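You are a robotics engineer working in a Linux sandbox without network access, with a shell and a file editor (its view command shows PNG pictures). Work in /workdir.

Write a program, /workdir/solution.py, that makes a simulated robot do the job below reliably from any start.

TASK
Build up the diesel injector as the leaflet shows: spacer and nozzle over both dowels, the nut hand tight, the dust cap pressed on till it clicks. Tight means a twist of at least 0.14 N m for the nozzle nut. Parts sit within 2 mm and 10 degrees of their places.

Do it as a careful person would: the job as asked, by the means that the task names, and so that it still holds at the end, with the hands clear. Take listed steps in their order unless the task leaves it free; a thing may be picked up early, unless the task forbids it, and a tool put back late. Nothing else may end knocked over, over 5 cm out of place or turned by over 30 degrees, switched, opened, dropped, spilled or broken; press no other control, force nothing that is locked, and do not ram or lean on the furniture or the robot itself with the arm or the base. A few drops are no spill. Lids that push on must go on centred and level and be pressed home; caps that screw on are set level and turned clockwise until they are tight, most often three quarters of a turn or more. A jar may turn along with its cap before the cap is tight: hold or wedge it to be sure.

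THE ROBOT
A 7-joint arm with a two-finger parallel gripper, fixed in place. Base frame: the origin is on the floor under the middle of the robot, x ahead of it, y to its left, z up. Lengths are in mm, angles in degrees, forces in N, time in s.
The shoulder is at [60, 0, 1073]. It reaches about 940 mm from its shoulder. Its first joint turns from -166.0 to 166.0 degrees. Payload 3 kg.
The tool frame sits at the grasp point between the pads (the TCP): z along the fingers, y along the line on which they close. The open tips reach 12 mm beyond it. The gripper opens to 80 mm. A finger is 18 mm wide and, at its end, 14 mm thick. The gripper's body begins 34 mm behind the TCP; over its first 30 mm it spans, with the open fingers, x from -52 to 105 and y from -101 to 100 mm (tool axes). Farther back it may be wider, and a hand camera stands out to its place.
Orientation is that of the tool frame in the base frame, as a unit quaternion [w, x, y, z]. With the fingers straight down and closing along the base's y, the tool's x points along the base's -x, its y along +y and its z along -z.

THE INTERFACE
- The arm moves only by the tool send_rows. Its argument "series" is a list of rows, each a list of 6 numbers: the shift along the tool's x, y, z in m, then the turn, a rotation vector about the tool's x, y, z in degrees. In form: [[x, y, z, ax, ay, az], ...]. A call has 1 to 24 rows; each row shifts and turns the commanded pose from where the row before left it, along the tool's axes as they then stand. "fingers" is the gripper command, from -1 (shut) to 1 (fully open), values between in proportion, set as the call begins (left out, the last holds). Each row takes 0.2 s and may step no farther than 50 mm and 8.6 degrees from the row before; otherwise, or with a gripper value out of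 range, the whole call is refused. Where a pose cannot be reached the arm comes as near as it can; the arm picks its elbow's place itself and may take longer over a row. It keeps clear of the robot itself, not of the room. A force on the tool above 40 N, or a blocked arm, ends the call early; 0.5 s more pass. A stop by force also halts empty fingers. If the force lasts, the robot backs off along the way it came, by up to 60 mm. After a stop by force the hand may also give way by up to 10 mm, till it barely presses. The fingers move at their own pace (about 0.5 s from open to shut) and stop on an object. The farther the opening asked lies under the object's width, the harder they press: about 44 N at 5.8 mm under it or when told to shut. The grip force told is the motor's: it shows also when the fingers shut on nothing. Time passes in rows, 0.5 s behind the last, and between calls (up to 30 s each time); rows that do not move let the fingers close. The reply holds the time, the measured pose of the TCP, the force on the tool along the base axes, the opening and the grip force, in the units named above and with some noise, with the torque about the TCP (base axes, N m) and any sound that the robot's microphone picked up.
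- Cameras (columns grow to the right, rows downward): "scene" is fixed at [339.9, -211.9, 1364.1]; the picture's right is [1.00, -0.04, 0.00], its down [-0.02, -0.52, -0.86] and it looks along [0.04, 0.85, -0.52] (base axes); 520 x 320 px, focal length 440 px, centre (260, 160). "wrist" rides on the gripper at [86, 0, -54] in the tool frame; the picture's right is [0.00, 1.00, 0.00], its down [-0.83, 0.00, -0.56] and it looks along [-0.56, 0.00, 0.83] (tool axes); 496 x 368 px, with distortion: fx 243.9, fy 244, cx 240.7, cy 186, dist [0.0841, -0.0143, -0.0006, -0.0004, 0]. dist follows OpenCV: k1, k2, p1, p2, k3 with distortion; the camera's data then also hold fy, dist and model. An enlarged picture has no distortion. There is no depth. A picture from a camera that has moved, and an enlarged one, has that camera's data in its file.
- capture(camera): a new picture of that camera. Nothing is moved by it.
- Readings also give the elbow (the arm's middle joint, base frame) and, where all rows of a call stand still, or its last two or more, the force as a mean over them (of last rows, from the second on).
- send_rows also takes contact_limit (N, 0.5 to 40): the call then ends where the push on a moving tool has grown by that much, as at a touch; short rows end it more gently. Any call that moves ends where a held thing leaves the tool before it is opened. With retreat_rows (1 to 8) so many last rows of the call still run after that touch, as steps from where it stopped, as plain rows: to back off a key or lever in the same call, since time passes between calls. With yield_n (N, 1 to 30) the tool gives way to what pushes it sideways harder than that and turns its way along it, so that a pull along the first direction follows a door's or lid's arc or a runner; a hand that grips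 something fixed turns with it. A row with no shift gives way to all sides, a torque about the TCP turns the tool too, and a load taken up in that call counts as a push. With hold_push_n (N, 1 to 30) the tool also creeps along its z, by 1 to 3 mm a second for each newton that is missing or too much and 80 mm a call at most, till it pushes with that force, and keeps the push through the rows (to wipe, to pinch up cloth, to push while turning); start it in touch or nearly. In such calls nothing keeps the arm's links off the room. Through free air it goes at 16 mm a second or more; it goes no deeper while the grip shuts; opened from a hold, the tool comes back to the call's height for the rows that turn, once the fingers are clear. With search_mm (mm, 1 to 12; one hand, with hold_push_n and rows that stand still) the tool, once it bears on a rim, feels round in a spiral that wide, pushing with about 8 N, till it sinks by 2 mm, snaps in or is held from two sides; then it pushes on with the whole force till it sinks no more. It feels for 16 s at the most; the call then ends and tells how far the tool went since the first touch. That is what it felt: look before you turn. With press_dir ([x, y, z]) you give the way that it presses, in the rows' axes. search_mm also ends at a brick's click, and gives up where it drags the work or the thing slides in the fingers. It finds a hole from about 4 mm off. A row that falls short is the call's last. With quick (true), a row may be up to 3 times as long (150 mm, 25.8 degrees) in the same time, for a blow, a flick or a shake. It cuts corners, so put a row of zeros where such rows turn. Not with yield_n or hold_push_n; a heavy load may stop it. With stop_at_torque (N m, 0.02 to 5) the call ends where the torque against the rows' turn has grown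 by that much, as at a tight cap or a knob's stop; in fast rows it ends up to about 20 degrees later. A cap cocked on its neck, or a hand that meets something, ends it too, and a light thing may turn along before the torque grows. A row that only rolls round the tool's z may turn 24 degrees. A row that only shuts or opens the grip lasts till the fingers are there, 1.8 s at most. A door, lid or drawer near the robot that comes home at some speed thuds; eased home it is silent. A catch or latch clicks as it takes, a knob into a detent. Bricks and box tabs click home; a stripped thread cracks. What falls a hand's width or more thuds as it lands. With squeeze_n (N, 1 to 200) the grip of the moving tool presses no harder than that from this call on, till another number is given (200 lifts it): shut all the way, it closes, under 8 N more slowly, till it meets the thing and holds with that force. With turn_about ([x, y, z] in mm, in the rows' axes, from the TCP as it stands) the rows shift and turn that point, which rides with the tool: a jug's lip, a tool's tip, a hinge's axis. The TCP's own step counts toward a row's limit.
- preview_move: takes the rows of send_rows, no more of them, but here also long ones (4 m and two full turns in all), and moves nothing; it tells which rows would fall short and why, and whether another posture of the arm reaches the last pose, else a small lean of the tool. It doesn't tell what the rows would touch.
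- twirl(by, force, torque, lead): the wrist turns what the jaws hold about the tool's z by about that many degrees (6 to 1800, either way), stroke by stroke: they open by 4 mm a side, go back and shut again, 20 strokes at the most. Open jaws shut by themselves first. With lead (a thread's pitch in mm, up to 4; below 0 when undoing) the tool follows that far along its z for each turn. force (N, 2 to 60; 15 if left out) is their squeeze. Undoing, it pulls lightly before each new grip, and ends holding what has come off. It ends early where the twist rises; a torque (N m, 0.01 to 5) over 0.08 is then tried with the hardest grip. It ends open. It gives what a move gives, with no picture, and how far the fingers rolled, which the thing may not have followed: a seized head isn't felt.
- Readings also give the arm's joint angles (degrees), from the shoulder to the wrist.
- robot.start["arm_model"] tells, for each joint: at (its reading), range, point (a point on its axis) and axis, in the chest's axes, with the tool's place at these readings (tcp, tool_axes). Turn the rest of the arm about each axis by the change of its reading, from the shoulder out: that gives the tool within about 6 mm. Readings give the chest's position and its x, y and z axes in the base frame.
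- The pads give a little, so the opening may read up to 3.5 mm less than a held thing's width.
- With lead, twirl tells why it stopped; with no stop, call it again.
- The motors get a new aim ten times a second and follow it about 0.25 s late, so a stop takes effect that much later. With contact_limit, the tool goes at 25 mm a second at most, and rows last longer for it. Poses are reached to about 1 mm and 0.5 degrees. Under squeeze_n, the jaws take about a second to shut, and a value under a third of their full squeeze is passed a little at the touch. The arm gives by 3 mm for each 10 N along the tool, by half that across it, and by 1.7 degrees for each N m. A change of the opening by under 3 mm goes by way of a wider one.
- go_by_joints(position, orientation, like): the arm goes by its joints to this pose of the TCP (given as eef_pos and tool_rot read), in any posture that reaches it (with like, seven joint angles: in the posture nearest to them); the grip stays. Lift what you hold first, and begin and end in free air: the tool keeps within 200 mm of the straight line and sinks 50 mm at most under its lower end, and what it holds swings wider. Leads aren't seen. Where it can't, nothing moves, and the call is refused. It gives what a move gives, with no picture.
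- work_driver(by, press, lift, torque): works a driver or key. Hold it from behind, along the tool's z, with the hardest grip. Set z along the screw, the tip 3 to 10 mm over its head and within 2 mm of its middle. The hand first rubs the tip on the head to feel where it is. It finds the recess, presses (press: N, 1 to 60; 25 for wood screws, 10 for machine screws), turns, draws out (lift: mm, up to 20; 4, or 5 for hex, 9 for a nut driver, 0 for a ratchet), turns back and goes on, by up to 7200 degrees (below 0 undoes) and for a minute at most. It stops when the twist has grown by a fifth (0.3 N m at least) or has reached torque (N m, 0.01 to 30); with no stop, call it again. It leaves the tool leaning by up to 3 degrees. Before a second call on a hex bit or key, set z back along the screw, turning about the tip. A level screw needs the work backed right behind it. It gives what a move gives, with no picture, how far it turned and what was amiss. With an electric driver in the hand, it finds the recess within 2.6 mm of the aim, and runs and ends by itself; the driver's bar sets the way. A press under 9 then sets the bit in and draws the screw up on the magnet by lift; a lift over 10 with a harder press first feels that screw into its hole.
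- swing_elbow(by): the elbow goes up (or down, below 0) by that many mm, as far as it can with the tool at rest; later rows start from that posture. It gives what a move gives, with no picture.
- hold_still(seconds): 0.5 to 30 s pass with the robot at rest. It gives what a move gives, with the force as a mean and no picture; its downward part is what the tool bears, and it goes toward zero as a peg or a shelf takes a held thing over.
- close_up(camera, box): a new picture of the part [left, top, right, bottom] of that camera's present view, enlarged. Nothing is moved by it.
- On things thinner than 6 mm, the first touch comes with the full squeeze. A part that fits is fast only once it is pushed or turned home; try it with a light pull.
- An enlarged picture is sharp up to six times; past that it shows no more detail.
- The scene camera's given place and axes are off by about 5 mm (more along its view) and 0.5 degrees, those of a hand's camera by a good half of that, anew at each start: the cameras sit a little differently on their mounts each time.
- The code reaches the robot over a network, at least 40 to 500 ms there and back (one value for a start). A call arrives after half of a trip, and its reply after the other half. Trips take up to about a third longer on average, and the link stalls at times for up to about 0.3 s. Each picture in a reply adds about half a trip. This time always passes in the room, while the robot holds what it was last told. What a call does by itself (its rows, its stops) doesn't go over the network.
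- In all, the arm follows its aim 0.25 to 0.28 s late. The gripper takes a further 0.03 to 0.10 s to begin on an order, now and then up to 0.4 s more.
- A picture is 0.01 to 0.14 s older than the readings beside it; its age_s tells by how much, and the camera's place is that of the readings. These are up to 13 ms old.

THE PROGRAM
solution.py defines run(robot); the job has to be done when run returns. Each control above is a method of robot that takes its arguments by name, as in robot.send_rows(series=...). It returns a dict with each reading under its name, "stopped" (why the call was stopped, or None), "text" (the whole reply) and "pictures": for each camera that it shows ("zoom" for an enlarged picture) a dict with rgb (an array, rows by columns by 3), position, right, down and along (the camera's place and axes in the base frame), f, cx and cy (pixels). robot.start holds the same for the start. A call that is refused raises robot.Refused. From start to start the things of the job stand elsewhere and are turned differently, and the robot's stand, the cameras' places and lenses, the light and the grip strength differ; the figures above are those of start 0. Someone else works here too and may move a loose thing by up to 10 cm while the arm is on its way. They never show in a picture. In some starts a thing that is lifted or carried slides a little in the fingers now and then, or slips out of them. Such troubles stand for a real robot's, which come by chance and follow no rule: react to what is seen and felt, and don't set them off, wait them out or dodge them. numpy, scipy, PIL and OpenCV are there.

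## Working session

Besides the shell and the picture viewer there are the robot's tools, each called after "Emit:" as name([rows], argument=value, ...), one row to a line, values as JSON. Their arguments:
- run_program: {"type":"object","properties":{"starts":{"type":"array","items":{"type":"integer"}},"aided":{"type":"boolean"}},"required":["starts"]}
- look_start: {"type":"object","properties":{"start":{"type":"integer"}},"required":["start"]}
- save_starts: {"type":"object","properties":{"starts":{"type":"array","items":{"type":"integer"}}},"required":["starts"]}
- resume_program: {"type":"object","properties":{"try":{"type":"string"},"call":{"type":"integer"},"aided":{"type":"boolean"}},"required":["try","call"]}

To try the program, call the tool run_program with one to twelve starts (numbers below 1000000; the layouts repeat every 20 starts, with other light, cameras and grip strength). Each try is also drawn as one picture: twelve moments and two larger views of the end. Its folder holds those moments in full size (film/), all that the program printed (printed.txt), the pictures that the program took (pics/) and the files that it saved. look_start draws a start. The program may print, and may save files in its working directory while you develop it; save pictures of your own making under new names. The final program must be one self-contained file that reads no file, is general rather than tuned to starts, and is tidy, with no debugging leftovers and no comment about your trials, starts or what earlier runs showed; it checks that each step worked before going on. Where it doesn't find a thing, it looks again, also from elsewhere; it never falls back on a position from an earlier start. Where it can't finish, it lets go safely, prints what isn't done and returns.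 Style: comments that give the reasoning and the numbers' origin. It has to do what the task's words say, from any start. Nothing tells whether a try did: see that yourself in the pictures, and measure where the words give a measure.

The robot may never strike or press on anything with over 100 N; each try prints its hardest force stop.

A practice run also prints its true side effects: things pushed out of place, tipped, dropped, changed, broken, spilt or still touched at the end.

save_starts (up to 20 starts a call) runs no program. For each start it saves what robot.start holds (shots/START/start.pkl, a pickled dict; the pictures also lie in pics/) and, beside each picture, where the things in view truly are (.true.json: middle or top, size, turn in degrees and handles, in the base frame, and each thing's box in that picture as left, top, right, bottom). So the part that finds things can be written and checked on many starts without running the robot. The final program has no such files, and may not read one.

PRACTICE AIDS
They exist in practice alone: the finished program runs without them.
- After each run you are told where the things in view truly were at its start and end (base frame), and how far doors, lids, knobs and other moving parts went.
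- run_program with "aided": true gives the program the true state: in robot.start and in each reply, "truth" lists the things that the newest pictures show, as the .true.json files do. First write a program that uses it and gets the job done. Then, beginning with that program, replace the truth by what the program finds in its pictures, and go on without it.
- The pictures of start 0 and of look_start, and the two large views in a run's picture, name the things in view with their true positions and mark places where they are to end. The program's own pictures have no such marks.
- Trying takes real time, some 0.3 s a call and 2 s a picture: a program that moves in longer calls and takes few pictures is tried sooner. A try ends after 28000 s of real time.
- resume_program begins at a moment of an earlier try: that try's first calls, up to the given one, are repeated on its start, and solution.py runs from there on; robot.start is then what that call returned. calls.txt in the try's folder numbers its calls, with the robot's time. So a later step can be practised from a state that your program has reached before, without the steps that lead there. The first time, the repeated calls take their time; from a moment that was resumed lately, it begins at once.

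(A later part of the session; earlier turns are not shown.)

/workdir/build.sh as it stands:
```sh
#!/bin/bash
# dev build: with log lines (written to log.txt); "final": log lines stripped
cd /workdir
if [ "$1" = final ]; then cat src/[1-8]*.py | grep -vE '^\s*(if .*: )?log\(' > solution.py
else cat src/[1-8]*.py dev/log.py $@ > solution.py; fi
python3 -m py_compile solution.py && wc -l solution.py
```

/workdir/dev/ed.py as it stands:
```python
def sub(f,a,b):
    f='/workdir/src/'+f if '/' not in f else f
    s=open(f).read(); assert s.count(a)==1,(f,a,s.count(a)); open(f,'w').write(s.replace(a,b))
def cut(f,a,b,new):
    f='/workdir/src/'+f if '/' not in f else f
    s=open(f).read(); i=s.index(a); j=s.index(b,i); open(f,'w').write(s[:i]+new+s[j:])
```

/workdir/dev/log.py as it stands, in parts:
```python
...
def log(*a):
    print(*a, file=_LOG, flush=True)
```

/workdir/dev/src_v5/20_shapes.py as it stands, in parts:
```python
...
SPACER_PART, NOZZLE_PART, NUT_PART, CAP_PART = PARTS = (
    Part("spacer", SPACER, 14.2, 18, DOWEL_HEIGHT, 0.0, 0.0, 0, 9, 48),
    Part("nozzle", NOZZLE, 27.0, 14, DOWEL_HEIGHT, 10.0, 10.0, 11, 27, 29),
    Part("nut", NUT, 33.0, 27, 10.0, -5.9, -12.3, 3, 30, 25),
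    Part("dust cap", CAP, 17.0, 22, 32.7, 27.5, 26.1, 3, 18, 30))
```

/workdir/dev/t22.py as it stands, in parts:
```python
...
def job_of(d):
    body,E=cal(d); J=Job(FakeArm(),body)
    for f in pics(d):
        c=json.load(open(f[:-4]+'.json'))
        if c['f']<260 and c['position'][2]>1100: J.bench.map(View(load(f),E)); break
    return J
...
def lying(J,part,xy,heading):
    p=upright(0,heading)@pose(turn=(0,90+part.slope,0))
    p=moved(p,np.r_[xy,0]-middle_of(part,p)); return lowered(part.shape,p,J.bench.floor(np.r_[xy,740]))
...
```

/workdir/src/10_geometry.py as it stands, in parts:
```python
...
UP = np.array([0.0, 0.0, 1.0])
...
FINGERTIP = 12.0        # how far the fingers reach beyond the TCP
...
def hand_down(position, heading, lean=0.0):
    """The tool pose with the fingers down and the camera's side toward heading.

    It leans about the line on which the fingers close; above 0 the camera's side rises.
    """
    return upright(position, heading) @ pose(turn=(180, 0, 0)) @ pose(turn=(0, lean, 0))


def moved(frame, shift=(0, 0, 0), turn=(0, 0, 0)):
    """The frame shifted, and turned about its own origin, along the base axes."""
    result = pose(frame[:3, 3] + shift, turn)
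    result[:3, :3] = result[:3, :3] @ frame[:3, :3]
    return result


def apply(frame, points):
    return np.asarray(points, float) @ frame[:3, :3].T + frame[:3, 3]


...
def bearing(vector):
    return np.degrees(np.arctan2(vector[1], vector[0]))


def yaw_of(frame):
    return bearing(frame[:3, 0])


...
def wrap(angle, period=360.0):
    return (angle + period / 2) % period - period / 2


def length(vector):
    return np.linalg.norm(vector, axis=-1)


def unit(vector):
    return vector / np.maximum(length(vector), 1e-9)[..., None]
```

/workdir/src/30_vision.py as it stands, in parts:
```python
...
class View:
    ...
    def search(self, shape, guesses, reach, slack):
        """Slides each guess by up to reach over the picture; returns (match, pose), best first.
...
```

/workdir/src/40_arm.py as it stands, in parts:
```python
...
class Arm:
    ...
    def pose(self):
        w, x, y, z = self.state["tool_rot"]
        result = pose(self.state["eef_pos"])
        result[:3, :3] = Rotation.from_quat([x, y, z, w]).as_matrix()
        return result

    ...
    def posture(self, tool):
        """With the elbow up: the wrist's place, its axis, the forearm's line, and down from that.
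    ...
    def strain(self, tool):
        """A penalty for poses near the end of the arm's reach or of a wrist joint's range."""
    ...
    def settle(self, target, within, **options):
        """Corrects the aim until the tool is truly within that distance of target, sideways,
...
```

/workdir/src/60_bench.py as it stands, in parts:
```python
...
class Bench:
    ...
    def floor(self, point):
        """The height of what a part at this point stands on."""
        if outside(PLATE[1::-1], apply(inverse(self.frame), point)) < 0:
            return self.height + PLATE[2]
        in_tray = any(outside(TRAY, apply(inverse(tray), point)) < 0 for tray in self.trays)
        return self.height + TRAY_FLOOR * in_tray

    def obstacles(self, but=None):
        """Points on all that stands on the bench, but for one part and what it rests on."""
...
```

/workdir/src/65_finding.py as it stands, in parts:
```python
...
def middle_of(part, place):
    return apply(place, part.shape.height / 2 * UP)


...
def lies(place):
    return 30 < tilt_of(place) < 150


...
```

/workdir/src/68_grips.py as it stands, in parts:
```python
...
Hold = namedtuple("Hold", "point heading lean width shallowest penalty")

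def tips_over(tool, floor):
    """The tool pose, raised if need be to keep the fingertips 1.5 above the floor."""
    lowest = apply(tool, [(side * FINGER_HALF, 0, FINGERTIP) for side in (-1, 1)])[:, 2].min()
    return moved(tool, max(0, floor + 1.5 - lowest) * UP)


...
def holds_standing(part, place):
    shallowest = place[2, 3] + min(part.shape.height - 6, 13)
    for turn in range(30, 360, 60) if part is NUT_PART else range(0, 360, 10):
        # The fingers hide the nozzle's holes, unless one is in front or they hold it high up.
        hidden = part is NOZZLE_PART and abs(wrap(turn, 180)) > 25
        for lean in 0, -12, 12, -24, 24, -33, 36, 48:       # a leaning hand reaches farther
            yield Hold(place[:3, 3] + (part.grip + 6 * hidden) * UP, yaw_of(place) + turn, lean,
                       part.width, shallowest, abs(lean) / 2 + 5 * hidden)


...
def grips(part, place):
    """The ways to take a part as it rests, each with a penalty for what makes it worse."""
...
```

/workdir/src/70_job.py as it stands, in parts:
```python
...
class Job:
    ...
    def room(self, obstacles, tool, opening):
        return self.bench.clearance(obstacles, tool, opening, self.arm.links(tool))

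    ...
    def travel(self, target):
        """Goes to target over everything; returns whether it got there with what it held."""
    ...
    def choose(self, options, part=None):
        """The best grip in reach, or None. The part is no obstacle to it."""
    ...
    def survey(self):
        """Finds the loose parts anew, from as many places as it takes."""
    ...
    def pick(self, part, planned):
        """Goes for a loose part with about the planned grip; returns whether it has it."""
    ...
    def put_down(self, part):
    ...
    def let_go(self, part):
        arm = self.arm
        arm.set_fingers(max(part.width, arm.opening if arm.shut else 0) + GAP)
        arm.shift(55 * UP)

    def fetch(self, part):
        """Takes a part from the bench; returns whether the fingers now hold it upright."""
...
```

```bash
cd /workdir && cp dev/final_v1.py solution.py; for d in $(ls -d runs/* | tail -4); do echo == $d; grep -E "FAR|DONE|choose|survey|  > |  off|near|^grip|put down|^height|untw" $d/log.txt | cut -c1-150; done | head -330
```

```text
== runs/033_start100
survey 49.5 0 [('spacer', [445.0, 408.0, 745.0], 0), ('nozzle', [505.0, 627.0, 758.0], 0), ('nut', [386.0, 479.0, 762.0], 0), ('dust cap', [635.0, 491
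near 0.85 [ 0.27 -0.26  0.01]
grip [ 122 -131   22  111] 17.2 [ 8.74  0.01 13.38] at [447.22 406.15 739.82] -70.7 0
  > send_rows 86.3 stopped in row 8: the held thing left the tool; the commanded pose is now the measured one None [0.1, 0.6, -0.5] 0.0
untwisted [ 32.  -5.  14. 120.   2.  65.   1.]
survey 96.8 0 [('spacer', [444.0, 407.0, 745.0], 0), ('nozzle', [505.0, 627.0, 758.0], 0), ('nut', [386.0, 479.0, 762.0], 0), ('dust cap', [635.0, 490
near 1.35 [ 0.29  0.5  -0.06]
grip [123 -97  29 -41] 17.0 [-8.43  0.01 13.92] at [446.24 406.49 739.79] -71.9 0
  > send_rows 149.9 stopped in row 4: the force on the tool changed by as much as was asked; the commanded pose now lies on the row's line, as far alo
  off 3 [-2.93 -0.82 -2.22]  
survey 162.1 0 [('spacer', [839.0, 375.0, 745.0], 0), ('nozzle', [505.0, 627.0, 758.0], 0), ('nut', [386.0, 479.0, 762.0], 0), ('dust cap', [634.0, 49
  off 3 [2.62 3.69 2.53]  
near 0.97 [-0.    0.05  0.07]
grip [ 46  -4  22 -22] 17.3 [ 7.92 -0.02 14.56] at [844.74 374.38 739.89] 110.1 0
  off 3 [-1.36 -2.02  2.09]  
  > send_rows 218.5 stopped in row 4: the force on the tool changed by as much as was asked; the commanded pose now lies on the row's line, as far alo
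STOOD FAR spacer [379.4  801.13 739.82] 862
survey 229.4 0 [('spacer', [378.0, 807.0, 745.0], 0), ('nozzle', [505.0, 627.0, 758.0], 0), ('nut', [386.0, 479.0, 762.0], 0), ('dust cap', [635.0, 49
choose 20.8 -6.8 wrist 177 lean 36 open 30 pen 18.0 strain 20.8 rank 0
near 1.43 [-0.02 -0.15  0.08]
grip [  51  -33   16 -152] 17.1 [-10.13  -0.    12.82] at [380.2  802.21 739.87] 111.3 0
choose 18.6 25.6 wrist 128 lean 28 open 30 pen 5.5 strain 0.8 rank 0
put down [132 -46   9 -71] [488.53 325.78 757.11] 8.29862549072792
  > send_rows 296.9 stopped in row 5: the force on the tool changed by as much as was asked; the commanded pose now lies on the row's line, as far alo
untwisted [ 43.  -6.   3. 121.   0.  64.   2.]
survey 310.9 0 [('spacer', [484.0, 329.0, 744.0], 0), ('nozzle', [505.0, 627.0, 758.0], 0), ('nut', [386.0, 479.0, 762.0], 0), ('dust cap', [635.0, 49
choose 28.0 32.0 wrist 47 lean 0 open 30 pen 0.0 strain 0.0 rank 0
near 1.41 [ 0.21 -0.14  0.43]
grip [127   1  21 -44] 17.2 [ 0.66 -0.03 13.77] at [486.3  327.59 740.13] 31.0 0
  > send_rows 359.8 stopped in row 13: the force on the tool changed by as much as was asked; the commanded pose now lies on the row's line, as far al
height 0.54
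DONE spacer 367.7
survey 375.6 0 [('nozzle', [505.0, 627.0, 758.0], 0), ('nut', [386.0, 479.0, 762.0], 0), ('dust cap', [635.0, 490.0, 753.0], 0)]
near 1.14 [ 0.04 -0.13  0.13]
grip [ 85 -28  19  75] 7.6 [18.15  0.02 27.04] at [506.7  624.77 739.84] 102.8 0
  > send_rows 422.1 stopped in row 4: the force on the tool changed by as much as was asked; the commanded pose now lies on the row's line, as far alo
STOOD FAR nozzle [886.21 301.18 739.82] 879
survey 432.8 0 [('nozzle', [881.0, 303.0, 757.0], 0), ('nut', [386.0, 479.0, 762.0], 0), ('dust cap', [635.0, 490.0, 753.0], 0)]
choose 39.5 -12.8 wrist 4 lean -33 open 26 pen 21.5 strain 23.3 rank 0
near 1.1 [ 0.12 -0.38  0.31]
grip [36 -5 27 -2] 7.5 [19.37 -0.   27.09] at [886.93 301.8  739.94] 102.8 0
choose 18.5 27.7 wrist -51 lean -26 open 26 pen 3.3 strain 1.0 rank 0
put down [134 -37  10  98] [489.59 325.51 773.72] 6.83869702172818
  > send_rows 496.5 stopped in row 5: the force on the tool changed by as much as was asked; the commanded pose now lies on the row's line, as far alo
  off 3 [ 2.11  2.29 -2.22]  
  off 3 [-0.61 -1.23  3.38]  
untwisted [ 36.  -6.  10. 121.   1.  65.   1.]
survey 511.3 0 [('nozzle', [482.0, 329.0, 758.0], 0), ('nut', [386.0, 479.0, 762.0], 0), ('dust cap', [635.0, 491.0, 753.0], 0)]
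choose 32.3 32.0 wrist 46 lean 0 open 26 pen 0.0 strain 0.0 rank 0
near 1.39 [0.6  0.03 0.16]
grip [128  -7  21 -37] 8.0 [ 0.67  0.   27.05] at [484.63 327.64 739.35] 59.4 0
  > send_rows 572.2 stopped in row 8: the force on the tool changed by as much as was asked; the commanded pose now lies on the row's line, as far alo
height -0.21
DONE nozzle 579.8
survey 589.3 0 [('nut', [386.0, 479.0, 762.0], 0), ('dust cap', [634.0, 490.0, 754.0], 0)]
near 1.43 [-0.15  0.03  0.07]
grip [ 121 -106   24  -47] 25.6 [-18.42   0.06  26.38] at [387.87 477.61 740.33] -10.9 0
STOOD FAR nut [820.01 413.42 739.82] 865
survey 648.9 0 [('nut', [816.0, 415.0, 761.0], 0), ('dust cap', [635.0, 490.0, 753.0], 0)]
choose 17.8 -2.7 wrist 173 lean 36 open 39 pen 18.0 strain 16.7 rank 0
  off 3 [ 0.45  3.39 -2.06]  
near 1.49 [-0.04  0.25 -0.07]
grip [  52  -39   19 -144] 23.8 [-20.04   0.05  27.53] at [819.8  413.68 740.05] -12.4 0
choose 18.6 27.8 wrist 124 lean 28 open 39 pen 3.4 strain 0.8 rank 0
  > send_rows 692.8 stopped in row 8: the held thing left the tool; the commanded pose is now the measured one None [0.4, 0.5, 1.7] 0.3
  off 3 [ 0.9  -1.1  -4.92]  
survey 704.5 0 [('nut', [825.0, 415.0, 761.0], 0), ('dust cap', [635.0, 491.0, 754.0], 0)]
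choose 14.0 -7.7 wrist 163 lean 36 open 39 pen 18.0 strain 21.7 rank 0
  off 3 [-0.91  2.68  3.29]  
near 1.49 [ 0.23  0.36 -0.03]
grip [  44  -42   27 -131] 25.4 [-19.53  -0.03  26.31] at [828.3  413.54 739.83] 37.7 0
choose 17.6 28.7 wrist 134 lean 28 open 39 pen 2.4 strain 0.9 rank 0
  > send_rows 745.0 stopped in row 8: the held thing left the tool; the commanded pose is now the measured one None [1.1, -0.1, 1.2] 0.0
survey 755.2 0 [('nut', [830.0, 423.0, 761.0], 0), ('dust cap', [635.0, 490.0, 753.0], 0)]
choose 20.8 -11.2 wrist 167 lean 36 open 39 pen 18.0 strain 25.2 rank 0
near 1.5 [-0.13  0.31 -0.29]
grip [  34  -39   28 -144] 25.4 [-19.15  -0.08  25.11] at [833.87 422.47 740.13] 43.9 0
choose 18.0 27.8 wrist 120 lean 28 open 39 pen 3.4 strain 0.8 rank 0
put down [129 -64  28 -56] [488.26 325.59 772.79] 7.897491494934564
  > send_rows 807.4 stopped in row 5: the force on the tool changed by as much as was asked; the commanded pose now lies on the row's line, as far alo
survey 819.1 0 [('nut', [481.0, 329.0, 762.0], 0), ('dust cap', [634.0, 490.0, 753.0], 0)]
choose 31.8 31.8 wrist 62 lean 0 open 39 pen 0.0 strain 0.2 rank 0
near 1.05 [0.61 0.15 0.07]
grip [128  -3  22 -56] 23.9 [ 0.69 -0.1  32.55] at [483.65 327.25 740.05] 5.8 0
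  > send_rows 864.1 stopped in row 12: the force on the tool changed by as much as was asked; the commanded pose now lies on the row's line, as far al
height 0.04
  > twirl 982.8 the twist at the wrist rose to the torque asked for None [-0.9, 0.1, -0.2] 38.4
DONE nut 987.8
survey 995.5 0 [('dust cap', [635.0, 490.0, 753.0], 0)]
NO FAR SPOT
survey 1032.8 0 [('dust cap', [635.0, 490.0, 753.0], 0)]
choose 12.6 26.1 wrist 12 lean 0 open 34 pen 0.0 strain 5.9 rank 0
near 1.31 [ 0.13 -0.26  0.05]
grip [ 66 -12  52  -4] 20.6 [-0.69  0.   17.07] at [637.64 489.5  739.93] -0.0 0
  > send_rows 1077.0 stopped in row 7: the force on the tool changed by as much as was asked; the commanded pose now lies on the row's line, as far al
height -1.39
DONE dust cap 1085.8
== runs/033_start104
  off 3 [-5.31 -0.12 -2.25]  
  off 3 [-4.74 -0.94 -3.45]  
choose 70.9 6.2 wrist 173 lean 0 open 80 pen 0.0 strain 25.8 rank 0
survey 138.3 0 [('spacer', [561.0, 223.0, 745.0], 0), ('nozzle', [682.0, 46.0, 758.0], 0), ('nut', [852.0, -114.0, 766.0], 0), ('dust cap', [848.0, 11
near -0.29 [-3.94  6.09 -0.  ]
choose 70.8 6.3 wrist 173 lean 0 open 80 pen 0.0 strain 25.7 rank 0
survey 257.4 0 [('spacer', [548.0, 164.0, 745.0], 0), ('nozzle', [682.0, 46.0, 758.0], 0), ('nut', [852.0, -114.0, 766.0], 0), ('dust cap', [847.0, 11
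  off 3 [2.17 0.54 2.36]  
near 0.97 [-0.04  0.04  0.27]
grip [142 -21 -21  79] 17.1 [ 8.26 -0.   13.81] at [547.34 161.93 740.12] 93.4 0
  off 3 [-1.76 -3.31  1.17]  
STOOD FAR spacer [ 901.73 -200.96  739.85] 865
untwisted [  6.   2.   7. 111.  -0.  66.  13.]
choose 71.0 6.1 wrist 173 lean 0 open 80 pen 0.0 strain 25.9 rank 0
survey 401.0 0 [('spacer', [904.0, -198.0, 745.0], 0), ('nozzle', [682.0, 46.0, 758.0], 0), ('nut', [852.0, -114.0, 766.0], 0), ('dust cap', [848.0, 1
choose 7.9 -11.5 wrist 166 lean 36 open 30 pen 18.0 strain 21.5 rank 1
near 1.41 [0.16 0.15 0.12]
grip [  49  -26   18 -146] 17.2 [-9.39  0.01 12.38] at [ 902.65 -201.32  739.56] 93.2 0
choose 19.7 27.8 wrist 121 lean 28 open 30 pen 3.4 strain 0.8 rank 0
put down [128 -27  10 -86] [623.89 -84.97 756.36] 8.035736440004378
  > send_rows 444.0 stopped in row 5: the force on the tool changed by as much as was asked; the commanded pose now lies on the row's line, as far alo
untwisted [ 24.   2. -12. 111.   1.  66.  12.]
choose 71.2 6.1 wrist 173 lean 0 open 80 pen 0.0 strain 25.9 rank 0
survey 546.1 0 [('spacer', [626.0, -81.0, 744.0], 0), ('nozzle', [682.0, 46.0, 758.0], 0), ('nut', [852.0, -114.0, 766.0], 0), ('dust cap', [847.0, 11
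choose 24.5 32.0 wrist 49 lean 0 open 30 pen 0.0 strain 0.0 rank 0
near 1.4 [ 0.09 -0.37  0.15]
grip [120  14  24 -60] 17.1 [ 0.12  0.03 14.18] at [623.97 -82.94 739.81] 62.0 0
height -0.15
DONE spacer 608.5
choose 70.9 6.2 wrist 173 lean 0 open 80 pen 0.0 strain 25.8 rank 0
survey 691.6 0 [('nozzle', [682.0, 46.0, 758.0], 0), ('nut', [852.0, -114.0, 765.0], 0), ('dust cap', [847.0, 117.0, 753.0], 0)]
near 1.14 [-0.05 -0.02 -0.24]
grip [ 125  -11  -26 -167] 7.8 [-17.    -0.11  21.72] at [680.74  43.62 739.32] 4.0 0
  off 3 [ 2.42 -2.83  1.18]  
STOOD FAR nozzle [794.69 470.17 739.85] 872
  off 3 [-2.24  2.16 -2.65]  
untwisted [ 24.   2. -12. 112.   1.  66.  12.]
choose 71.0 6.2 wrist 173 lean 0 open 80 pen 0.0 strain 25.8 rank 0
survey 822.4 0 [('nozzle', [795.0, 476.0, 758.0], 0), ('nut', [852.0, -114.0, 766.0], 0), ('dust cap', [847.0, 117.0, 753.0], 0)]
choose 22.1 -9.7 wrist 174 lean 36 open 26 pen 18.0 strain 23.7 rank 1
near 1.27 [-0.14  0.32  0.31]
grip [  48  -25   19 -153] 7.8 [-15.46  -0.02  22.03] at [793.49 470.67 739.59] 3.7 0
choose 17.2 25.8 wrist 120 lean 28 open 26 pen 5.4 strain 0.8 rank 0
put down [129 -19  12 -89] [624.56  36.06 767.8 ] 7.93155492660427
  off 3 [-1.64  2.06  2.25]  
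untwisted [ 15.   2.  -3. 112.  -0.  66.  13.]
choose 70.9 6.2 wrist 173 lean 0 open 80 pen 0.0 strain 25.8 rank 0
survey 964.7 0 [('nozzle', [622.0, 42.0, 758.0], 0), ('nut', [852.0, -114.0, 766.0], 0), ('dust cap', [848.0, 117.0, 753.0], 0)]
choose 28.7 31.6 wrist 81 lean 0 open 26 pen 0.0 strain 0.4 rank 0
near 1.35 [0.02 0.09 0.19]
grip [122  -6  24 -76] 8.3 [ 2.21 -0.06 26.92] at [620.73  40.09 739.47] -74.7 0
height -0.3
DONE nozzle 1017.5
survey 1083.7 1 [('nut', [852.0, -114.0, 766.0], 0), ('dust cap', [849.0, 121.0, 753.0], 0)]
near 1.06 [0.3  0.11 0.14]
grip [ 69  23  34 -82] 23.8 [17.63 -0.1  28.79] at [ 850.24 -117.08  743.95] 15.9 0
  > send_rows 1120.3 stopped in row 4: the force on the tool changed by as much as was asked; the commanded pose now lies on the row's line, as far al
STOOD FAR nut [791.75 486.39 739.85] 879
survey 1195.8 1 [('nut', [794.0, 489.0, 763.0], 0), ('dust cap', [849.0, 122.0, 753.0], 0)]
choose 8.0 -15.5 wrist 15 lean -33 open 39 pen 16.5 strain 27.0 rank 0
near 1.04 [-0.39 -0.27  0.41]
grip [ 38  -3  27 -19] 23.7 [20.03 -0.1  27.68] at [792.14 484.44 739.97] 16.8 0
choose 36.0 30.7 wrist 43 lean -26 open 39 pen 1.3 strain 0.0 rank 0
put down [130  39   4 -87] [626.23  38.86 775.2 ] 7.270424026168517
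  > send_rows 1238.3 stopped in row 5: the force on the tool changed by as much as was asked; the commanded pose now lies on the row's line, as far al
untwisted [  3.   2.  10. 111.  -0.  66.  13.]
survey 1313.6 1 [('nut', [622.0, 35.0, 762.0], 0), ('dust cap', [849.0, 121.0, 753.0], 0)]
choose 51.0 32.0 wrist 44 lean 0 open 39 pen 0.0 strain 0.0 rank 0
near 1.02 [ 0.29 -0.42  0.19]
grip [123  -9  25 -38] 23.6 [-0.2  -0.04 32.86] at [620.66  33.45 739.54] 17.2 0
  > send_rows 1345.7 stopped in row 12: the force on the tool changed by as much as was asked; the commanded pose now lies on the row's line, as far a
height -0.26
  > twirl 1465.6 the twist at the wrist rose to the torque asked for None [-0.2, 0.1, 0.3] 37.3
DONE nut 1470.3
survey 1528.4 1 [('dust cap', [849.0, 122.0, 753.0], 0)]
NO FAR SPOT
survey 1629.9 1 [('dust cap', [849.0, 121.0, 753.0], 0)]
choose 12.1 4.1 wrist 142 lean 0 open 34 pen 0.0 strain 27.9 rank 0
near 1.22 [-0.04  0.08  0.03]
grip [  37  -26   66 -135] 20.1 [ 0.65  0.03 16.46] at [847.64 118.11 739.94] 0.0 0
height -0.35
  > send_rows 1681.8 None snap [-0.3, 0.9, 8.4] 20.1
DONE dust cap 1687.6
== runs/033_start108
survey 43.7 0 [('spacer', [565.0, 611.0, 745.0], 0), ('nozzle', [522.0, 352.0, 759.0], 0), ('nut', [670.0, 499.0, 761.0], 0), ('dust cap', [550.0, 261
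NO FAR SPOT
survey 116.4 0 [('spacer', [565.0, 611.0, 745.0], 0), ('nozzle', [522.0, 351.0, 759.0], 0), ('nut', [670.0, 499.0, 762.0], 0), ('dust cap', [550.0, 26
choose 4.4 2.6 wrist -33 lean -24 open 24 pen 21.0 strain 0.8 rank 0
near 0.38 [ 0.11  0.19 -0.2 ]
survey 149.0 0 [('spacer', [565.0, 610.0, 745.0], 0), ('nozzle', [522.0, 351.0, 759.0], 0), ('nut', [670.0, 499.0, 761.0], 0), ('dust cap', [550.0, 26
choose 4.1 2.1 wrist 146 lean 24 open 24 pen 21.0 strain 1.0 rank 0
near 1.3 [ 0.1  -0.07  0.22]
grip [  69  -54   37 -108] 17.0 [-10.5    0.01  12.96] at [565.74 609.85 740.3 ] 103.2 0
  off 3 [ 1.72 -1.21  2.62]  
  > send_rows 212.7 stopped in row 13: the force on the tool changed by as much as was asked; the commanded pose now lies on the row's line, as far al
height 0.01
DONE spacer 219.8
survey 226.2 0 [('nozzle', [522.0, 351.0, 759.0], 0), ('nut', [670.0, 499.0, 761.0], 0), ('dust cap', [550.0, 261.0, 754.0], 0)]
near 1.27 [-0.11  0.26 -0.55]
grip [ 118 -130   14  -43] 7.7 [-19.28   0.02  26.44] at [522.49 351.06 740.08] 90.4 0
  > send_rows 268.2 stopped in row 4: the force on the tool changed by as much as was asked; the commanded pose now lies on the row's line, as far alo
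STOOD FAR nozzle [845.37 400.47 740.22] 882
survey 280.4 0 [('nozzle', [845.0, 401.0, 759.0], 0), ('nut', [670.0, 499.0, 761.0], 0), ('dust cap', [550.0, 261.0, 754.0], 0)]
choose 35.5 -16.3 wrist 179 lean 36 open 26 pen 23.0 strain 25.3 rank 0
near 1.2 [ 0.04 -0.14 -0.11]
grip [  39  -39   24 -160] 7.8 [-19.3   -0.05  26.72] at [845.62 400.32 739.94] 93.3 0
choose 31.5 27.9 wrist 118 lean 28 open 26 pen 3.4 strain 0.7 rank 0
  > send_rows 330.2 stopped in row 23: the held thing left the tool; the commanded pose is now the measured one thud [0.0, -0.3, -0.1] 0.3
survey 337.6 0 [('nozzle', [333.0, 437.0, 748.0], 101), ('nut', [670.0, 499.0, 761.0], 0), ('dust cap', [550.0, 260.0, 754.0], 0)]
choose 53.0 25.4 wrist -66 lean -33 open 30 pen 5.5 strain 1.1 rank 0
near 0.6 [0.03 0.06 0.11]
grip [134 -14  12 105] 7.5 [-18.85   0.01  18.12] at [351.04 433.53 751.15] -102.3 102
choose 20.3 21.7 wrist 54 lean 58 open 26 pen 10.2 strain 0.1 rank 0
put down [ 85 -33  94 -24] [349.91 467.28 767.46] 10.571194021893923
survey 408.7 0 [('nozzle', [351.0, 463.0, 759.0], 0), ('nut', [670.0, 499.0, 761.0], 0), ('dust cap', [550.0, 260.0, 754.0], 0)]
choose 56.8 31.3 wrist -23 lean 0 open 26 pen 0.0 strain 0.7 rank 0
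near 1.23 [ 0.19 -0.25 -0.04]
grip [126   0  22  29] 8.1 [ 1.67  0.01 27.93] at [352.26 462.96 740.06] 9.0 0
height -0.08
DONE nozzle 468.5
survey 476.9 0 [('nut', [670.0, 499.0, 761.0], 0), ('dust cap', [550.0, 261.0, 754.0], 0)]
choose: none 6 0
survey 484.8 0 [('nut', [670.0, 499.0, 761.0], 0), ('dust cap', [550.0, 261.0, 754.0], 0)]
choose: none 6 0
survey 492.7 0 [('nut', [670.0, 499.0, 761.0], 0), ('dust cap', [550.0, 261.0, 754.0], 0)]
choose: none 6 0
survey 500.5 0 [('nut', [670.0, 499.0, 761.0], 0), ('dust cap', [550.0, 261.0, 754.0], 0)]
choose 12.3 22.0 wrist 26 lean -12 open 39 pen 6.0 strain 4.0 rank 0
survey 527.0 0 [('nut', [747.0, 486.0, 761.0], 0), ('dust cap', [550.0, 261.0, 754.0], 0)]
choose -0.0 -29.9 wrist 29 lean -24 open 39 pen 12.0 strain 17.7 rank 0
near 1.22 [0.24 0.07 0.44]
grip [ 56   6  32 -35] 24.3 [13.42  0.02 30.69] at [746.5 484.4 740.3] 31.1 0
  > send_rows 587.1 stopped in row 12: the force on the tool changed by as much as was asked; the commanded pose now lies on the row's line, as far al
height -0.46
  > twirl 712.5 the twist at the wrist rose to the torque asked for None [-0.5, 0.8, -0.4] 38.5
DONE nut 716.5
survey 723.3 0 [('dust cap', [550.0, 261.0, 754.0], 0)]
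near 1.33 [ 0.3   0.43 -0.31]
grip [ 123 -122   21  -38] 20.6 [-8.83  0.05 14.32] at [550.57 260.28 740.13] -0.0 0
  > send_rows 758.1 stopped in row 4: the force on the tool changed by as much as was asked; the commanded pose now lies on the row's line, as far alo
STOOD FAR dust cap [839.03 372.25 740.22] 863
survey 770.5 0 [('dust cap', [840.0, 372.0, 753.0], 0)]
choose 12.6 -5.3 wrist 176 lean 36 open 34 pen 18.0 strain 19.3 rank 0
near 1.39 [-0.19 -0.1  -0.43]
grip [  50  -49   20 -148] 20.5 [-10.55  -0.02  15.43] at [840.62 370.99 740.22] -0.0 0
choose 21.8 27.7 wrist 132 lean 28 open 34 pen 3.4 strain 0.9 rank 0
put down [127 -79  25 -57] [532.13 281.77 760.36] 7.934500917998831
  off 3 [-2.63 -1.07  2.94]  
survey 829.6 0 [('dust cap', [530.0, 284.0, 754.0], 0)]
choose 19.9 32.0 wrist 42 lean 0 open 34 pen 0.0 strain 0.0 rank 0
  off 3 [-0.03 -0.68 -3.02]  
  off 3 [3.27 3.22 0.58]  
near 1.36 [ 0.28  0.18 -0.28]
grip [125 -14  22 -29] 20.2 [-1.26 -0.04 18.33] at [530.07 283.1  740.47] -0.0 0
  off 3 [-1.47 -1.7   3.05]  
  > send_rows 869.1 stopped in row 7: the force on the tool changed by as much as was asked; the commanded pose now lies on the row's line, as far alo
height -1.37
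DONE dust cap 876.7
== runs/033_start109
survey 38.1 0 [('spacer', [516.0, 549.0, 745.0], 0), ('nozzle', [267.0, 478.0, 758.0], 0), ('nut', [321.0, 528.0, 762.0], 0), ('dust cap', [590.0, 285
NO FAR SPOT
survey 78.1 0 [('spacer', [516.0, 549.0, 745.0], 0), ('nozzle', [267.0, 478.0, 758.0], 0), ('nut', [321.0, 528.0, 762.0], 0), ('dust cap', [590.0, 285
choose 13.2 31.6 wrist 83 lean 0 open 30 pen 0.0 strain 0.4 rank 0
near 1.39 [0.28 0.03 0.16]
grip [ 82 -24  45 -67] 17.0 [ 0.55  0.   14.15] at [515.97 547.99 739.65] 140.2 0
height -0.09
DONE spacer 137.1
survey 143.8 0 [('nozzle', [267.0, 478.0, 758.0], 0), ('nut', [321.0, 528.0, 762.0], 0), ('dust cap', [590.0, 285.0, 753.0], 0)]
near 1.02 [-0.08 -0.11  0.25]
grip [141 -21 -15  82] 7.8 [15.12  0.01 22.67] at [267.21 477.22 739.65] -163.0 0
  off 3 [0.57 3.4  1.01]  
  > send_rows 182.4 stopped in row 4: the force on the tool changed by as much as was asked; the commanded pose now lies on the row's line, as far alo
STOOD FAR nozzle [777.32 505.66 739.65] 878
untwisted [ 49.  -1.  14. 116.   0.  66.  17.]
survey 195.6 0 [('nozzle', [779.0, 506.0, 758.0], 0), ('nut', [322.0, 528.0, 762.0], 0), ('dust cap', [591.0, 285.0, 753.0], 0)]
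choose 11.8 -10.6 wrist 3 lean -33 open 26 pen 16.5 strain 25.9 rank 0
near 0.94 [-0.09  0.14  0.28]
grip [40 -6 25  0] 7.7 [14.61 -0.04 22.6 ] at [777.93 504.94 739.69] -163.4 0
choose 21.6 27.7 wrist -51 lean -26 open 26 pen 3.3 strain 1.0 rank 0
put down [135 -29   8  94] [389.89 423.22 767.43] 6.826981936806475
untwisted [ 81.  -1. -19. 116.  -0.  66.  18.]
survey 252.3 0 [('nozzle', [387.0, 423.0, 758.0], 0), ('nut', [321.0, 528.0, 762.0], 0), ('dust cap', [590.0, 285.0, 753.0], 0)]
choose 30.5 31.6 wrist 89 lean 0 open 26 pen 0.0 strain 0.4 rank 0
near 1.33 [0.01 0.02 0.01]
grip [128  18  22 -97] 7.6 [ 0.1  -0.02 25.76] at [386.05 422.78 739.24] 157.1 0
  > send_rows 279.0 stopped in row 7: the held thing left the tool; the commanded pose is now the measured one None [0.9, -0.1, 0.7] 0.0
survey 285.3 0 [('nozzle', [395.0, 421.0, 758.0], 0), ('nut', [321.0, 529.0, 762.0], 0), ('dust cap', [590.0, 285.0, 753.0], 0)]
choose 29.2 31.6 wrist 81 lean 0 open 26 pen 0.0 strain 0.4 rank 0
near 1.35 [-0.01  0.    0.68]
grip [127  17  23 -89] 7.7 [-0.77 -0.07 25.68] at [394.9  419.86 739.91] 148.9 0
  > send_rows 327.1 stopped in row 8: the force on the tool changed by as much as was asked; the commanded pose now lies on the row's line, as far alo
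height 0.12
DONE nozzle 332.5
survey 339.2 0 [('nut', [321.0, 528.0, 762.0], 0), ('dust cap', [590.0, 285.0, 753.0], 0)]
survey 370.7 0 [('nut', [278.0, 589.0, 762.0], 0), ('dust cap', [590.0, 284.0, 753.0], 0)]
near 1.37 [ 0.02  0.31 -0.08]
  > send_rows 402.7 stopped in row 1: the force on the tool passed its limit at 40 N (the readings are from after the stop); the commanded pose is now
grip [116 -58 -25 -78] 24.2 [-20.26  -0.06  27.11] at [277.58 587.93 739.46] 19.5 0
STOOD FAR nut [316.74 837.49 739.65] 876
  off 3 [-1.01 -0.53 -3.65]  
survey 428.7 0 [('nut', [316.0, 840.0, 762.0], 0), ('dust cap', [590.0, 285.0, 753.0], 0)]
choose 19.7 -13.2 wrist 159 lean 36 open 39 pen 18.0 strain 27.2 rank 0
  off 3 [0.87 0.24 3.55]  
near 1.34 [ 0.01 -0.12  0.02]
grip [  39  -33   29 -130] 23.9 [-20.04   0.09  26.64] at [315.93 837.63 740.16] 78.0 0
choose 17.5 26.7 wrist 120 lean 28 open 39 pen 4.5 strain 0.7 rank 0
  > send_rows 463.6 stopped in row 12: the held thing left the tool; the commanded pose is now the measured one thud [-0.1, 0.5, 0.2] 0.1
  > send_rows 464.6 stopped in row 1: the held thing left the tool; the commanded pose is now the measured one None [0.1, 0.2, 0.8] 0.1
  off 3 [  0.89 176.24 -52.27] time_s: 464.6 [72.3, 54.4, 4.1, 57.3, -29.9, 38.4, -135.4]
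survey 472.9 0 [('nut', [409.0, 899.0, 753.0], 96), ('dust cap', [590.0, 285.0, 753.0], 0)]
choose: none 2590 0
```

```bash
cd /workdir && cat > /tmp/e.py <<'EOF'
exec(open('/workdir/dev/ed.py').read())
sub('68_grips.py', '''def tips_over(tool, floor):
    """The tool pose, raised if need be to keep the fingertips 1.5 above the floor."""
''', '''def tips_over(tool, floor, gap=1.5):
    """The tool pose, raised if need be to keep the fingertips that gap above the floor."""
''')
sub('68_grips.py', 'max(0, floor + 1.5 - lowest)', 'max(0, floor + gap - lowest)')
sub('68_grips.py', '''            yield Hold(place[:3, 3] + (part.grip + 6 * hidden) * UP, yaw_of(place) + turn, lean,
                       part.width, shallowest, abs(lean) / 2 + 5 * hidden)
''', '''            # Its fingers' corners must stay as high as the tips of upright ones.
            tool = tips_over(hand_down(place[:3, 3], 0, lean), place[2, 3],
                             part.grip - FINGERTIP + 6 * hidden)
            yield Hold(tool[:3, 3], yaw_of(place) + turn, lean, part.width, shallowest,
                       abs(lean) / 2 + 5 * hidden)
''')
EOF
python3 /tmp/e.py
cat > dev/far2.py <<'EOF'

# development only: the nut is first laid down against the leaflet
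_mount=Job.mount
def _far(self,part):
    arm,B=self.arm,self.bench
    for _ in range(8 if part is NUT_PART else 0):
        self.survey(); cur=B.loose[part]
        g=None if lies(cur) else self.choose([g for g in grips(part,cur) if g.tool[2,0]>0.7 and g.opening==39 and arm.strain(g.tool)<10],part)
        if g is None:
            if self.fetch(part): self.put_down(part)
        elif self.pick(part,g):
            del B.loose[part]
            t=hand_down((738,544,768),221,-34); t=moved(t,np.array([741,547,761])-middle_of(part,t@self.held))
            if self.travel(moved(t,30*UP)) and arm.settle(t,1.5,contact_limit=3):
                self.let_go(part); log("LAID FAR",arm.pose[:3,3]); break
            if arm.holding: self.put_down(part)
    _mount(self,part)
Job.mount=_far
EOF
./build.sh dev/far2.py
```

```text
1662 solution.py
```

Emit:
run_program(starts=[108,28])

```text
start 108: the program ran to its end; ended at 1183 s after 574 calls; force stops 0; side effects: none; picture: runs/034_start108/film.png
truly, at the start (base frame, mm): spacer disc middle [566.0, 610.0, 745.0], turned -77.0 degrees; injector nozzle middle [523.0, 351.0, 759.0], turned 90.0 degrees; nozzle nut middle [670.0, 498.0, 762.0], turned 152.0 degrees; red dust cap middle [551.0, 260.0, 753.0], turned 130.0 degrees; white nut tray middle [693.0, 283.0, 746.0], turned -45.0 degrees
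truly, at the end (base frame, mm): nozzle nut middle [555.0, 442.0, 856.0], turned -126.0 degrees; red dust cap middle [555.0, 442.0, 885.0], turned 161.0 degrees; white nozzle tray middle [462.0, 628.0, 746.0], turned -75.0 degrees; white nut tray middle [693.0, 283.0, 746.0], turned -45.0 degrees; leaflet middle [784.0, 666.0, 873.0], turned -36.0 degrees

start 28: the program ran to its end; ended at 388 s after 221 calls; force stops 0; side effects: none; picture: runs/034_start28/film.png
truly, at the start (base frame, mm): spacer disc middle [566.0, 610.0, 745.0], turned -77.0 degrees; injector nozzle middle [523.0, 351.0, 759.0], turned 90.0 degrees; nozzle nut middle [670.0, 498.0, 762.0], turned 152.0 degrees; red dust cap middle [551.0, 260.0, 753.0], turned 130.0 degrees; white nut tray middle [693.0, 283.0, 746.0], turned -45.0 degrees
truly, at the end (base frame, mm): spacer disc middle [555.0, 442.0, 851.0], turned 135.0 degrees; injector nozzle middle [555.0, 442.0, 875.0], turned 135.0 degrees; nozzle nut middle [745.0, 549.0, 753.0], turned -137.0 degrees; red dust cap middle [551.0, 260.0, 753.0], turned 130.0 degrees; white nut tray middle [693.0, 283.0, 746.0], turned -45.0 degrees
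Stopped: the fingers can't get at the nut. Not done: nut, dust cap.
```

```bash
cd /workdir && cp dev/final_v1.py solution.py; for d in $(ls -d runs/* | tail -2); do echo == $d; sed -n '/DONE nozzle/,$p' $d/log.txt | grep -E "FAR|DONE|choose|survey|  > |  off|near|above|^grip|put down|^height|untw" | sed 's/the force on the tool changed by as much as was asked.*got/CONTACT/; s/; the commanded pose is now the measured one//' | cut -c1-150; done | head -230
```

```text
== runs/034_start108
DONE nozzle 380.6
survey 388.8 0 [('nut', [670.0, 499.0, 762.0], 0), ('dust cap', [550.0, 261.0, 755.0], 0)]
choose: none 1 0
survey 396.9 0 [('nut', [670.0, 499.0, 762.0], 0), ('dust cap', [550.0, 261.0, 755.0], 0)]
choose 13.7 22.2 wrist 26 lean -12 open 39 pen 6.0 strain 3.8 rank 0
above 1.03 1.03 nut [-0.48 -1.63  1.46] 0
near 1.1 [-0.22  0.34  0.01]
grip [ 69   4  38 -26] 24.2 [ 7.27 -0.11 33.39] at [669.25 497.49 740.83] 31.5 0
choose 29.5 31.4 wrist 13 lean -5 open 39 pen 0.2 strain 0.3 rank 0
put down [128  -2  20  -7] [394.88 451.36 776.39] 6.918422095995143
  > send_rows 440.6 stopped in row 5: CONTACT None [0.5, -0.6, 0.2] 24.2
survey 449.1 0 [('nut', [391.0, 449.0, 763.0], 0), ('dust cap', [550.0, 260.0, 755.0], 0)]
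choose 32.6 7.7 wrist 74 lean 48 open 39 pen 24.0 strain 0.3 rank 0
above 1.37 1.37 nut [ 0.39  0.59 -0.41] 0
near 1.43 [ 0.37 -0.33  0.34]
grip [100 -46  74 -28] 23.6 [-26.6   -0.06  24.71] at [391.34 449.1  740.4 ] 32.0 0
  > send_rows 484.2 stopped in row 10: the arm was blocked (forearm on something outside) None [0.2, -0.4, -0.7] 23.6
choose 19.3 27.9 wrist 32 lean 40 open 39 pen 4.0 strain 0.1 rank 0
put down [ 89 -21  85 -11] [393.88 448.58 778.78] 7.995136404360459
  > send_rows 504.2 stopped in row 5: CONTACT None [-0.1, 0.7, -0.2] 23.6
survey 512.8 0 [('nut', [447.0, 436.0, 763.0], 0), ('dust cap', [550.0, 260.0, 755.0], 0)]
choose 7.2 2.7 wrist 94 lean 48 open 39 pen 24.0 strain 0.5 rank 0
above 1.4 1.4 nut [ 0.1  -0.11 -0.32] 0
near 1.35 [0.09 0.29 0.41]
grip [108 -65  63 -34] 23.7 [-26.6   -0.13  23.73] at [446.67 436.09 740.75] -8.8 0
  > send_rows 551.5 stopped in row 16: the held thing left the tool thud [1.2, -1.0, -2.5] 0.0
survey 556.8 0 [('nut', [798.0, 340.0, 753.0], 95), ('dust cap', [550.0, 261.0, 755.0], 0)]
survey 570.3 0 [('nut', [798.0, 340.0, 753.0], 95), ('dust cap', [550.0, 261.0, 755.0], 0)]
choose 5.6 3.7 wrist 3 lean -30 open 57 pen 21.5 strain 0.4 rank 0
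above 0.9 0.91 nut [ 0.26  0.04 -0.08] 93
near 0.88 [-1.38 -1.4   0.88]
grip [74 -8 11  2] 44.8 [  1.51 -22.43   2.53] at [808.02 319.66 755.05] -106.0 95
choose 37.9 1.7 wrist -18 lean 1 open 57 pen 29.6 strain 0.6 rank 0
put down [129 -12  25  31] [405.96 409.62 757.83] 93.8926946521458
  off 3 [-2.56 -1.42  2.37]  
  > send_rows 638.4 stopped in row 5: CONTACT None [-0.4, -0.2, -0.5] 44.7
survey 646.5 0 [('nut', [408.0, 413.0, 754.0], 95), ('dust cap', [550.0, 261.0, 755.0], 0)]
survey 657.8 0 [('nut', [408.0, 413.0, 754.0], 95), ('dust cap', [550.0, 261.0, 755.0], 0)]
choose 25.3 27.8 wrist 73 lean 48 open 39 pen 3.9 strain 0.3 rank 0
above 1.35 1.35 nut [ 0.26  0.43 -0.59] 94
near 1.02 [-0.13 -0.15  0.15]
grip [102 -53  76 -23] 27.0 [18.79  0.   23.23] at [419.31 393.49 755.44] -27.8 94
choose 18.8 29.7 wrist 73 lean -38 open 39 pen 2.0 strain 0.3 rank 0
put down [ 131   50   23 -127] [396.58 414.54 772.69] 8.294866499982476
untwisted [ 35.  -5.   6. 120.   1.  65.  -5.]
survey 733.4 0 [('nut', [395.0, 415.0, 764.0], 0), ('dust cap', [550.0, 261.0, 755.0], 0)]
choose 17.0 7.9 wrist 40 lean 48 open 39 pen 24.0 strain 0.1 rank 0
above 1.3 1.3 nut [ 0.64  0.57 -0.85] 0
near 1.45 [ 0.11 -0.16  0.16]
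grip [ 89 -24  88 -13] 23.8 [-26.15   0.01  23.77] at [396.14 415.22 740.46] -6.3 0
  > send_rows 759.1 stopped in row 8: the held thing left the tool None [0.3, 0.1, 1.9] 0.3
survey 765.4 0 [('nut', [396.0, 414.0, 763.0], 0), ('dust cap', [550.0, 260.0, 755.0], 0)]
choose 17.3 8.0 wrist 40 lean 48 open 39 pen 24.0 strain 0.0 rank 0
above 1.25 1.25 nut [ 0.57  0.62 -0.23] 0
near 1.44 [-0.15 -0.06  0.12]
grip [ 89 -24  88 -13] 23.8 [-25.15   0.04  23.13] at [396.   414.79 740.63] 53.4 0
  off 3 [ 1.98 -2.65  1.09]  
  > send_rows 803.0 stopped in row 10: the arm was blocked (forearm on something outside) None [0.4, -0.3, -1.2] 23.8
choose 19.4 27.8 wrist 32 lean 40 open 39 pen 4.0 strain 0.1 rank 0
put down [ 90 -22  84 -11] [393.91 448.7  776.65] 8.076302165924428
  > send_rows 824.9 stopped in row 5: CONTACT None [0.0, 0.5, 0.0] 23.8
survey 834.2 0 [('nut', [394.0, 453.0, 763.0], 0), ('dust cap', [550.0, 261.0, 755.0], 0)]
choose 19.7 7.9 wrist 33 lean 48 open 39 pen 24.0 strain 0.1 rank 0
above 1.28 1.28 nut [0.66 0.43 0.06] 0
near 1.36 [ 0.08 -0.03 -0.29]
grip [ 77 -24  94 -10] 23.7 [-25.98   0.07  24.69] at [395.14 453.22 740.37] -9.4 0
  > send_rows 862.3 stopped in row 11: the held thing left the tool None [-0.6, -0.9, 1.6] 0.0
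  off 3 [-2.17 -1.23 -2.69]  
survey 869.5 0 [('nut', [459.0, 407.0, 755.0], 94), ('dust cap', [550.0, 261.0, 755.0], 0)]
choose 6.0 21.7 wrist -85 lean -33 open 39 pen 3.0 strain 1.3 rank 0
  off 3 [1.64 1.47 2.91]  
above 1.29 1.29 nut [ 0.32  0.37 -0.94] 94
near 1.45 [ 0.38  0.33 -0.48]
grip [117  -4  31 109] 27.1 [-24.29  -0.    18.04] at [475.56 391.81 755.04] -9.1 94
choose 13.0 22.2 wrist 51 lean 55 open 39 pen 9.8 strain 0.1 rank 0
put down [ 92 -14  85 -32] [403.38 411.73 772.58] 6.159296117165882
untwisted [ 41.  -5.   0. 120.  -0.  65.  -4.]
survey 949.0 0 [('nut', [402.0, 412.0, 763.0], 0), ('dust cap', [550.0, 261.0, 755.0], 0)]
choose 28.4 31.8 wrist 21 lean 0 open 39 pen 0.0 strain 0.2 rank 0
above 1.24 1.24 nut [ 0.7   0.01 -0.11] 0
near 1.13 [0.06 0.06 0.11]
grip [128  -5  23 -12] 24.1 [-0.52 -0.14 33.75] at [402.84 411.6  740.84] 36.0 0
  > send_rows 989.9 stopped in row 9: CONTACT None [-0.2, 1.7, -0.6] 24.1
height -0.44
above home 6.51
  > twirl 1115.7 the twist at the wrist rose to the torque asked for None [-0.3, 0.5, 0.0] 37.6
above home 0.25
DONE nut 1120.5
survey 1126.7 0 [('dust cap', [550.0, 261.0, 755.0], 0)]
choose 17.3 31.8 wrist 25 lean 0 open 34 pen 0.0 strain 0.2 rank 0
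above 1.4 1.4 dust cap [-0.2  -0.47 -0.54] 0
near 1.33 [ 0.34  0.13 -0.15]
grip [124  -9  23 -16] 20.5 [ 0.15 -0.02 17.13] at [550.24 260.07 741.07] 0.0 0
height -0.45
  > send_rows 1174.7 None snap [-0.6, -3.6, 8.6] 20.5
above home -0.18
DONE dust cap 1180.9
== runs/034_start28
DONE nozzle 240.4
survey 247.7 0 [('nut', [670.0, 501.0, 761.0], 0), ('dust cap', [550.0, 262.0, 753.0], 0)]
choose: none 1 0
survey 256.4 0 [('nut', [670.0, 501.0, 761.0], 0), ('dust cap', [551.0, 262.0, 753.0], 0)]
choose 13.6 21.6 wrist 26 lean -12 open 39 pen 6.0 strain 4.4 rank 0
above 1.01 1.01 nut [-0.64 -2.72  1.36] 0
near 1.13 [ 0.26 -0.19 -0.17]
grip [ 70 -12  38 -19] 24.0 [ 6.09  0.05 34.44] at [669.78 498.55 739.45] 32.5 0
choose 30.2 31.4 wrist 14 lean -5 open 39 pen 0.2 strain 0.3 rank 0
put down [127 -18  22   4] [394.19 450.65 776.29] 7.245347193241257
  > send_rows 296.8 stopped in row 3: CONTACT None [0.1, 0.4, 0.3] 24.6
survey 304.6 0 [('nut', [391.0, 451.0, 762.0], 0), ('dust cap', [551.0, 262.0, 753.0], 0)]
choose 12.6 7.7 wrist 17 lean 48 open 39 pen 24.0 strain 0.3 rank 0
above 1.32 1.32 nut [ 0.11 -1.19  0.49] 0
near 1.28 [ 0.06 -0.27  0.3 ]
grip [ 74 -20  98   2] 24.3 [-26.26  -0.08  23.88] at [391.5 449.6 739.7] 34.7 0
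  > send_rows 335.3 stopped in row 18: the held thing left the tool thud [-0.4, -0.2, 0.0] 0.0
survey 340.1 0 [('nut', [744.0, 552.0, 754.0], 93), ('dust cap', [551.0, 262.0, 753.0], 0)]
survey 370.7 0 [('nut', [744.0, 552.0, 754.0], 94), ('dust cap', [551.0, 262.0, 753.0], 0)]
choose: none 2590 0
```

```bash
cd /workdir && cat > dev/t26.py <<'EOF'
src=open('/workdir/dev/t22.py').read().split("if __name__")[0]; exec(src)
rng=np.random.default_rng(int(sys.argv[1]))
by={}
for d in sorted(glob.glob('runs/0[12]*_start*')):
    if os.path.exists(d+'/log.txt') and 'LS [' in open(d+'/log.txt').read() and re.search(r'survey \S+ \d \[\(',open(d+'/log.txt').read()): by[int(d.split('start')[1])%20]=d
def quick(j,part,place,ob):
    bm=-np.inf
    for g in grips(part,place):
        w=j.arm.posture(g.tool)[0]
        if length(w-j.arm.shoulder)>720: continue
        if j.arm.strain(g.tool)>45: continue
        r=j.room(ob,g.tool,g.opening); bm=max(bm,r)
        if r>0: break
    return bm
A0=ASKEW; A1=[w for w in product((-36,-24,24,36),(-12,0,12))]
for k in sorted(by)[int(sys.argv[1])::int(sys.argv[2])]:
    d=by[k]; j=job_of(d); B=j.bench; res=[]
    L=B.leaflet; foot=L[L[:,2]<L[:,2].min()+1]
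    for n in range(10):
        i=rng.integers(4); part=PARTS[i]; B.built=[17.3,17.3,47.6,47.6][i]
        p=foot[rng.integers(4,len(foot)-4)]; u=unit(foot[-1]-foot[0]); nrm=np.cross(UP,u); nrm*=np.sign(nrm@(B.frame[:3,3]-p))
        h=bearing(u)+rng.choice([0,180])+(0 if rng.random()<.5 else rng.uniform(-90,90))
        place=lying(j,part,(p+nrm*20)[:2],h); pts=apply(place,part.shape.points)
        place=moved(place,nrm*(0.5-((pts-p)@nrm).min()))
        r=length((middle_of(part,place)-j.arm.shoulder)[:2])
        if r>905: res.append('%d:far'%r); continue
        B.loose={part:place}; ob=B.obstacles(but=part)
        ASKEW=A0; a=quick(j,part,place,ob)
        if a>0: res.append('%d:ok'%r); continue
        ASKEW=A1; b=quick(j,part,place,ob)
        res.append('%d:[%s %d %.0f>%.0f]'%(r,part.name[:3],wrap(h-bearing(u),180),a,b))
    print(k,' '.join(res),flush=True)
EOF
export OMP_NUM_THREADS=1 OPENBLAS_NUM_THREADS=1; (for i in 0 1; do timeout 570 python3 dev/t26.py $i 2 > /tmp/c$i.txt 2>&1 & done; wait); cat /tmp/c[01].txt | sort -n
```

```text
0 840:ok 803:ok 825:ok 814:ok 856:ok 814:[spa -36 -1>0] 826:ok 813:ok 816:ok 872:ok
1 774:ok 766:ok 776:ok 767:ok 766:ok 773:ok 777:ok 770:ok 768:ok 800:[noz 40 -2>4]
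2 749:ok 798:ok 794:ok 877:[nut 0 -2>-13] 804:ok 873:[dus 0 -10>-16] 907:far 894:[dus 0 -inf>-18] 789:ok 923:far
3 707:ok 703:ok 695:ok 707:ok 730:ok 706:ok 703:ok 700:[dus 51 -1>4] 721:ok 700:ok
4 945:far 902:[noz -36 -inf>-inf] 899:[dus -24 -inf>-inf] 909:far 915:far 942:far 901:[nut 0 -inf>-inf] 911:far 893:[noz -69 -26>-4] 924:far
5 746:ok 738:ok 749:[noz 0 -2>-3] 745:ok 801:ok 761:ok 744:ok 812:ok 735:ok 751:ok
6 738:ok 741:ok 785:ok 787:ok 747:ok 775:ok 773:ok 796:ok 788:ok 743:ok
7 799:ok 812:ok 789:ok 798:ok 829:ok 835:[nut 55 -6>1] 797:ok 828:ok 793:ok 855:ok
8 904:[dus -49 -inf>-inf] 926:far 878:[dus 10 -32>-16] 886:[nut 0 -36>-11] 862:ok 919:far 918:far 879:[noz 0 -17>-8] 866:ok 925:far
9 854:ok 850:[noz 40 -2>1] 850:[nut 0 -6>-2] 855:ok 854:ok 880:[noz 49 -7>4] 876:ok 886:ok 857:ok 885:[spa -36 -15>1]
10 765:ok 696:ok 724:ok 729:ok 712:ok 752:ok 706:ok 736:[dus 44 -5>1] 788:ok 702:ok
12 740:ok 762:ok 737:ok 748:ok 737:ok 761:ok 749:ok 760:ok 759:ok 789:ok
```

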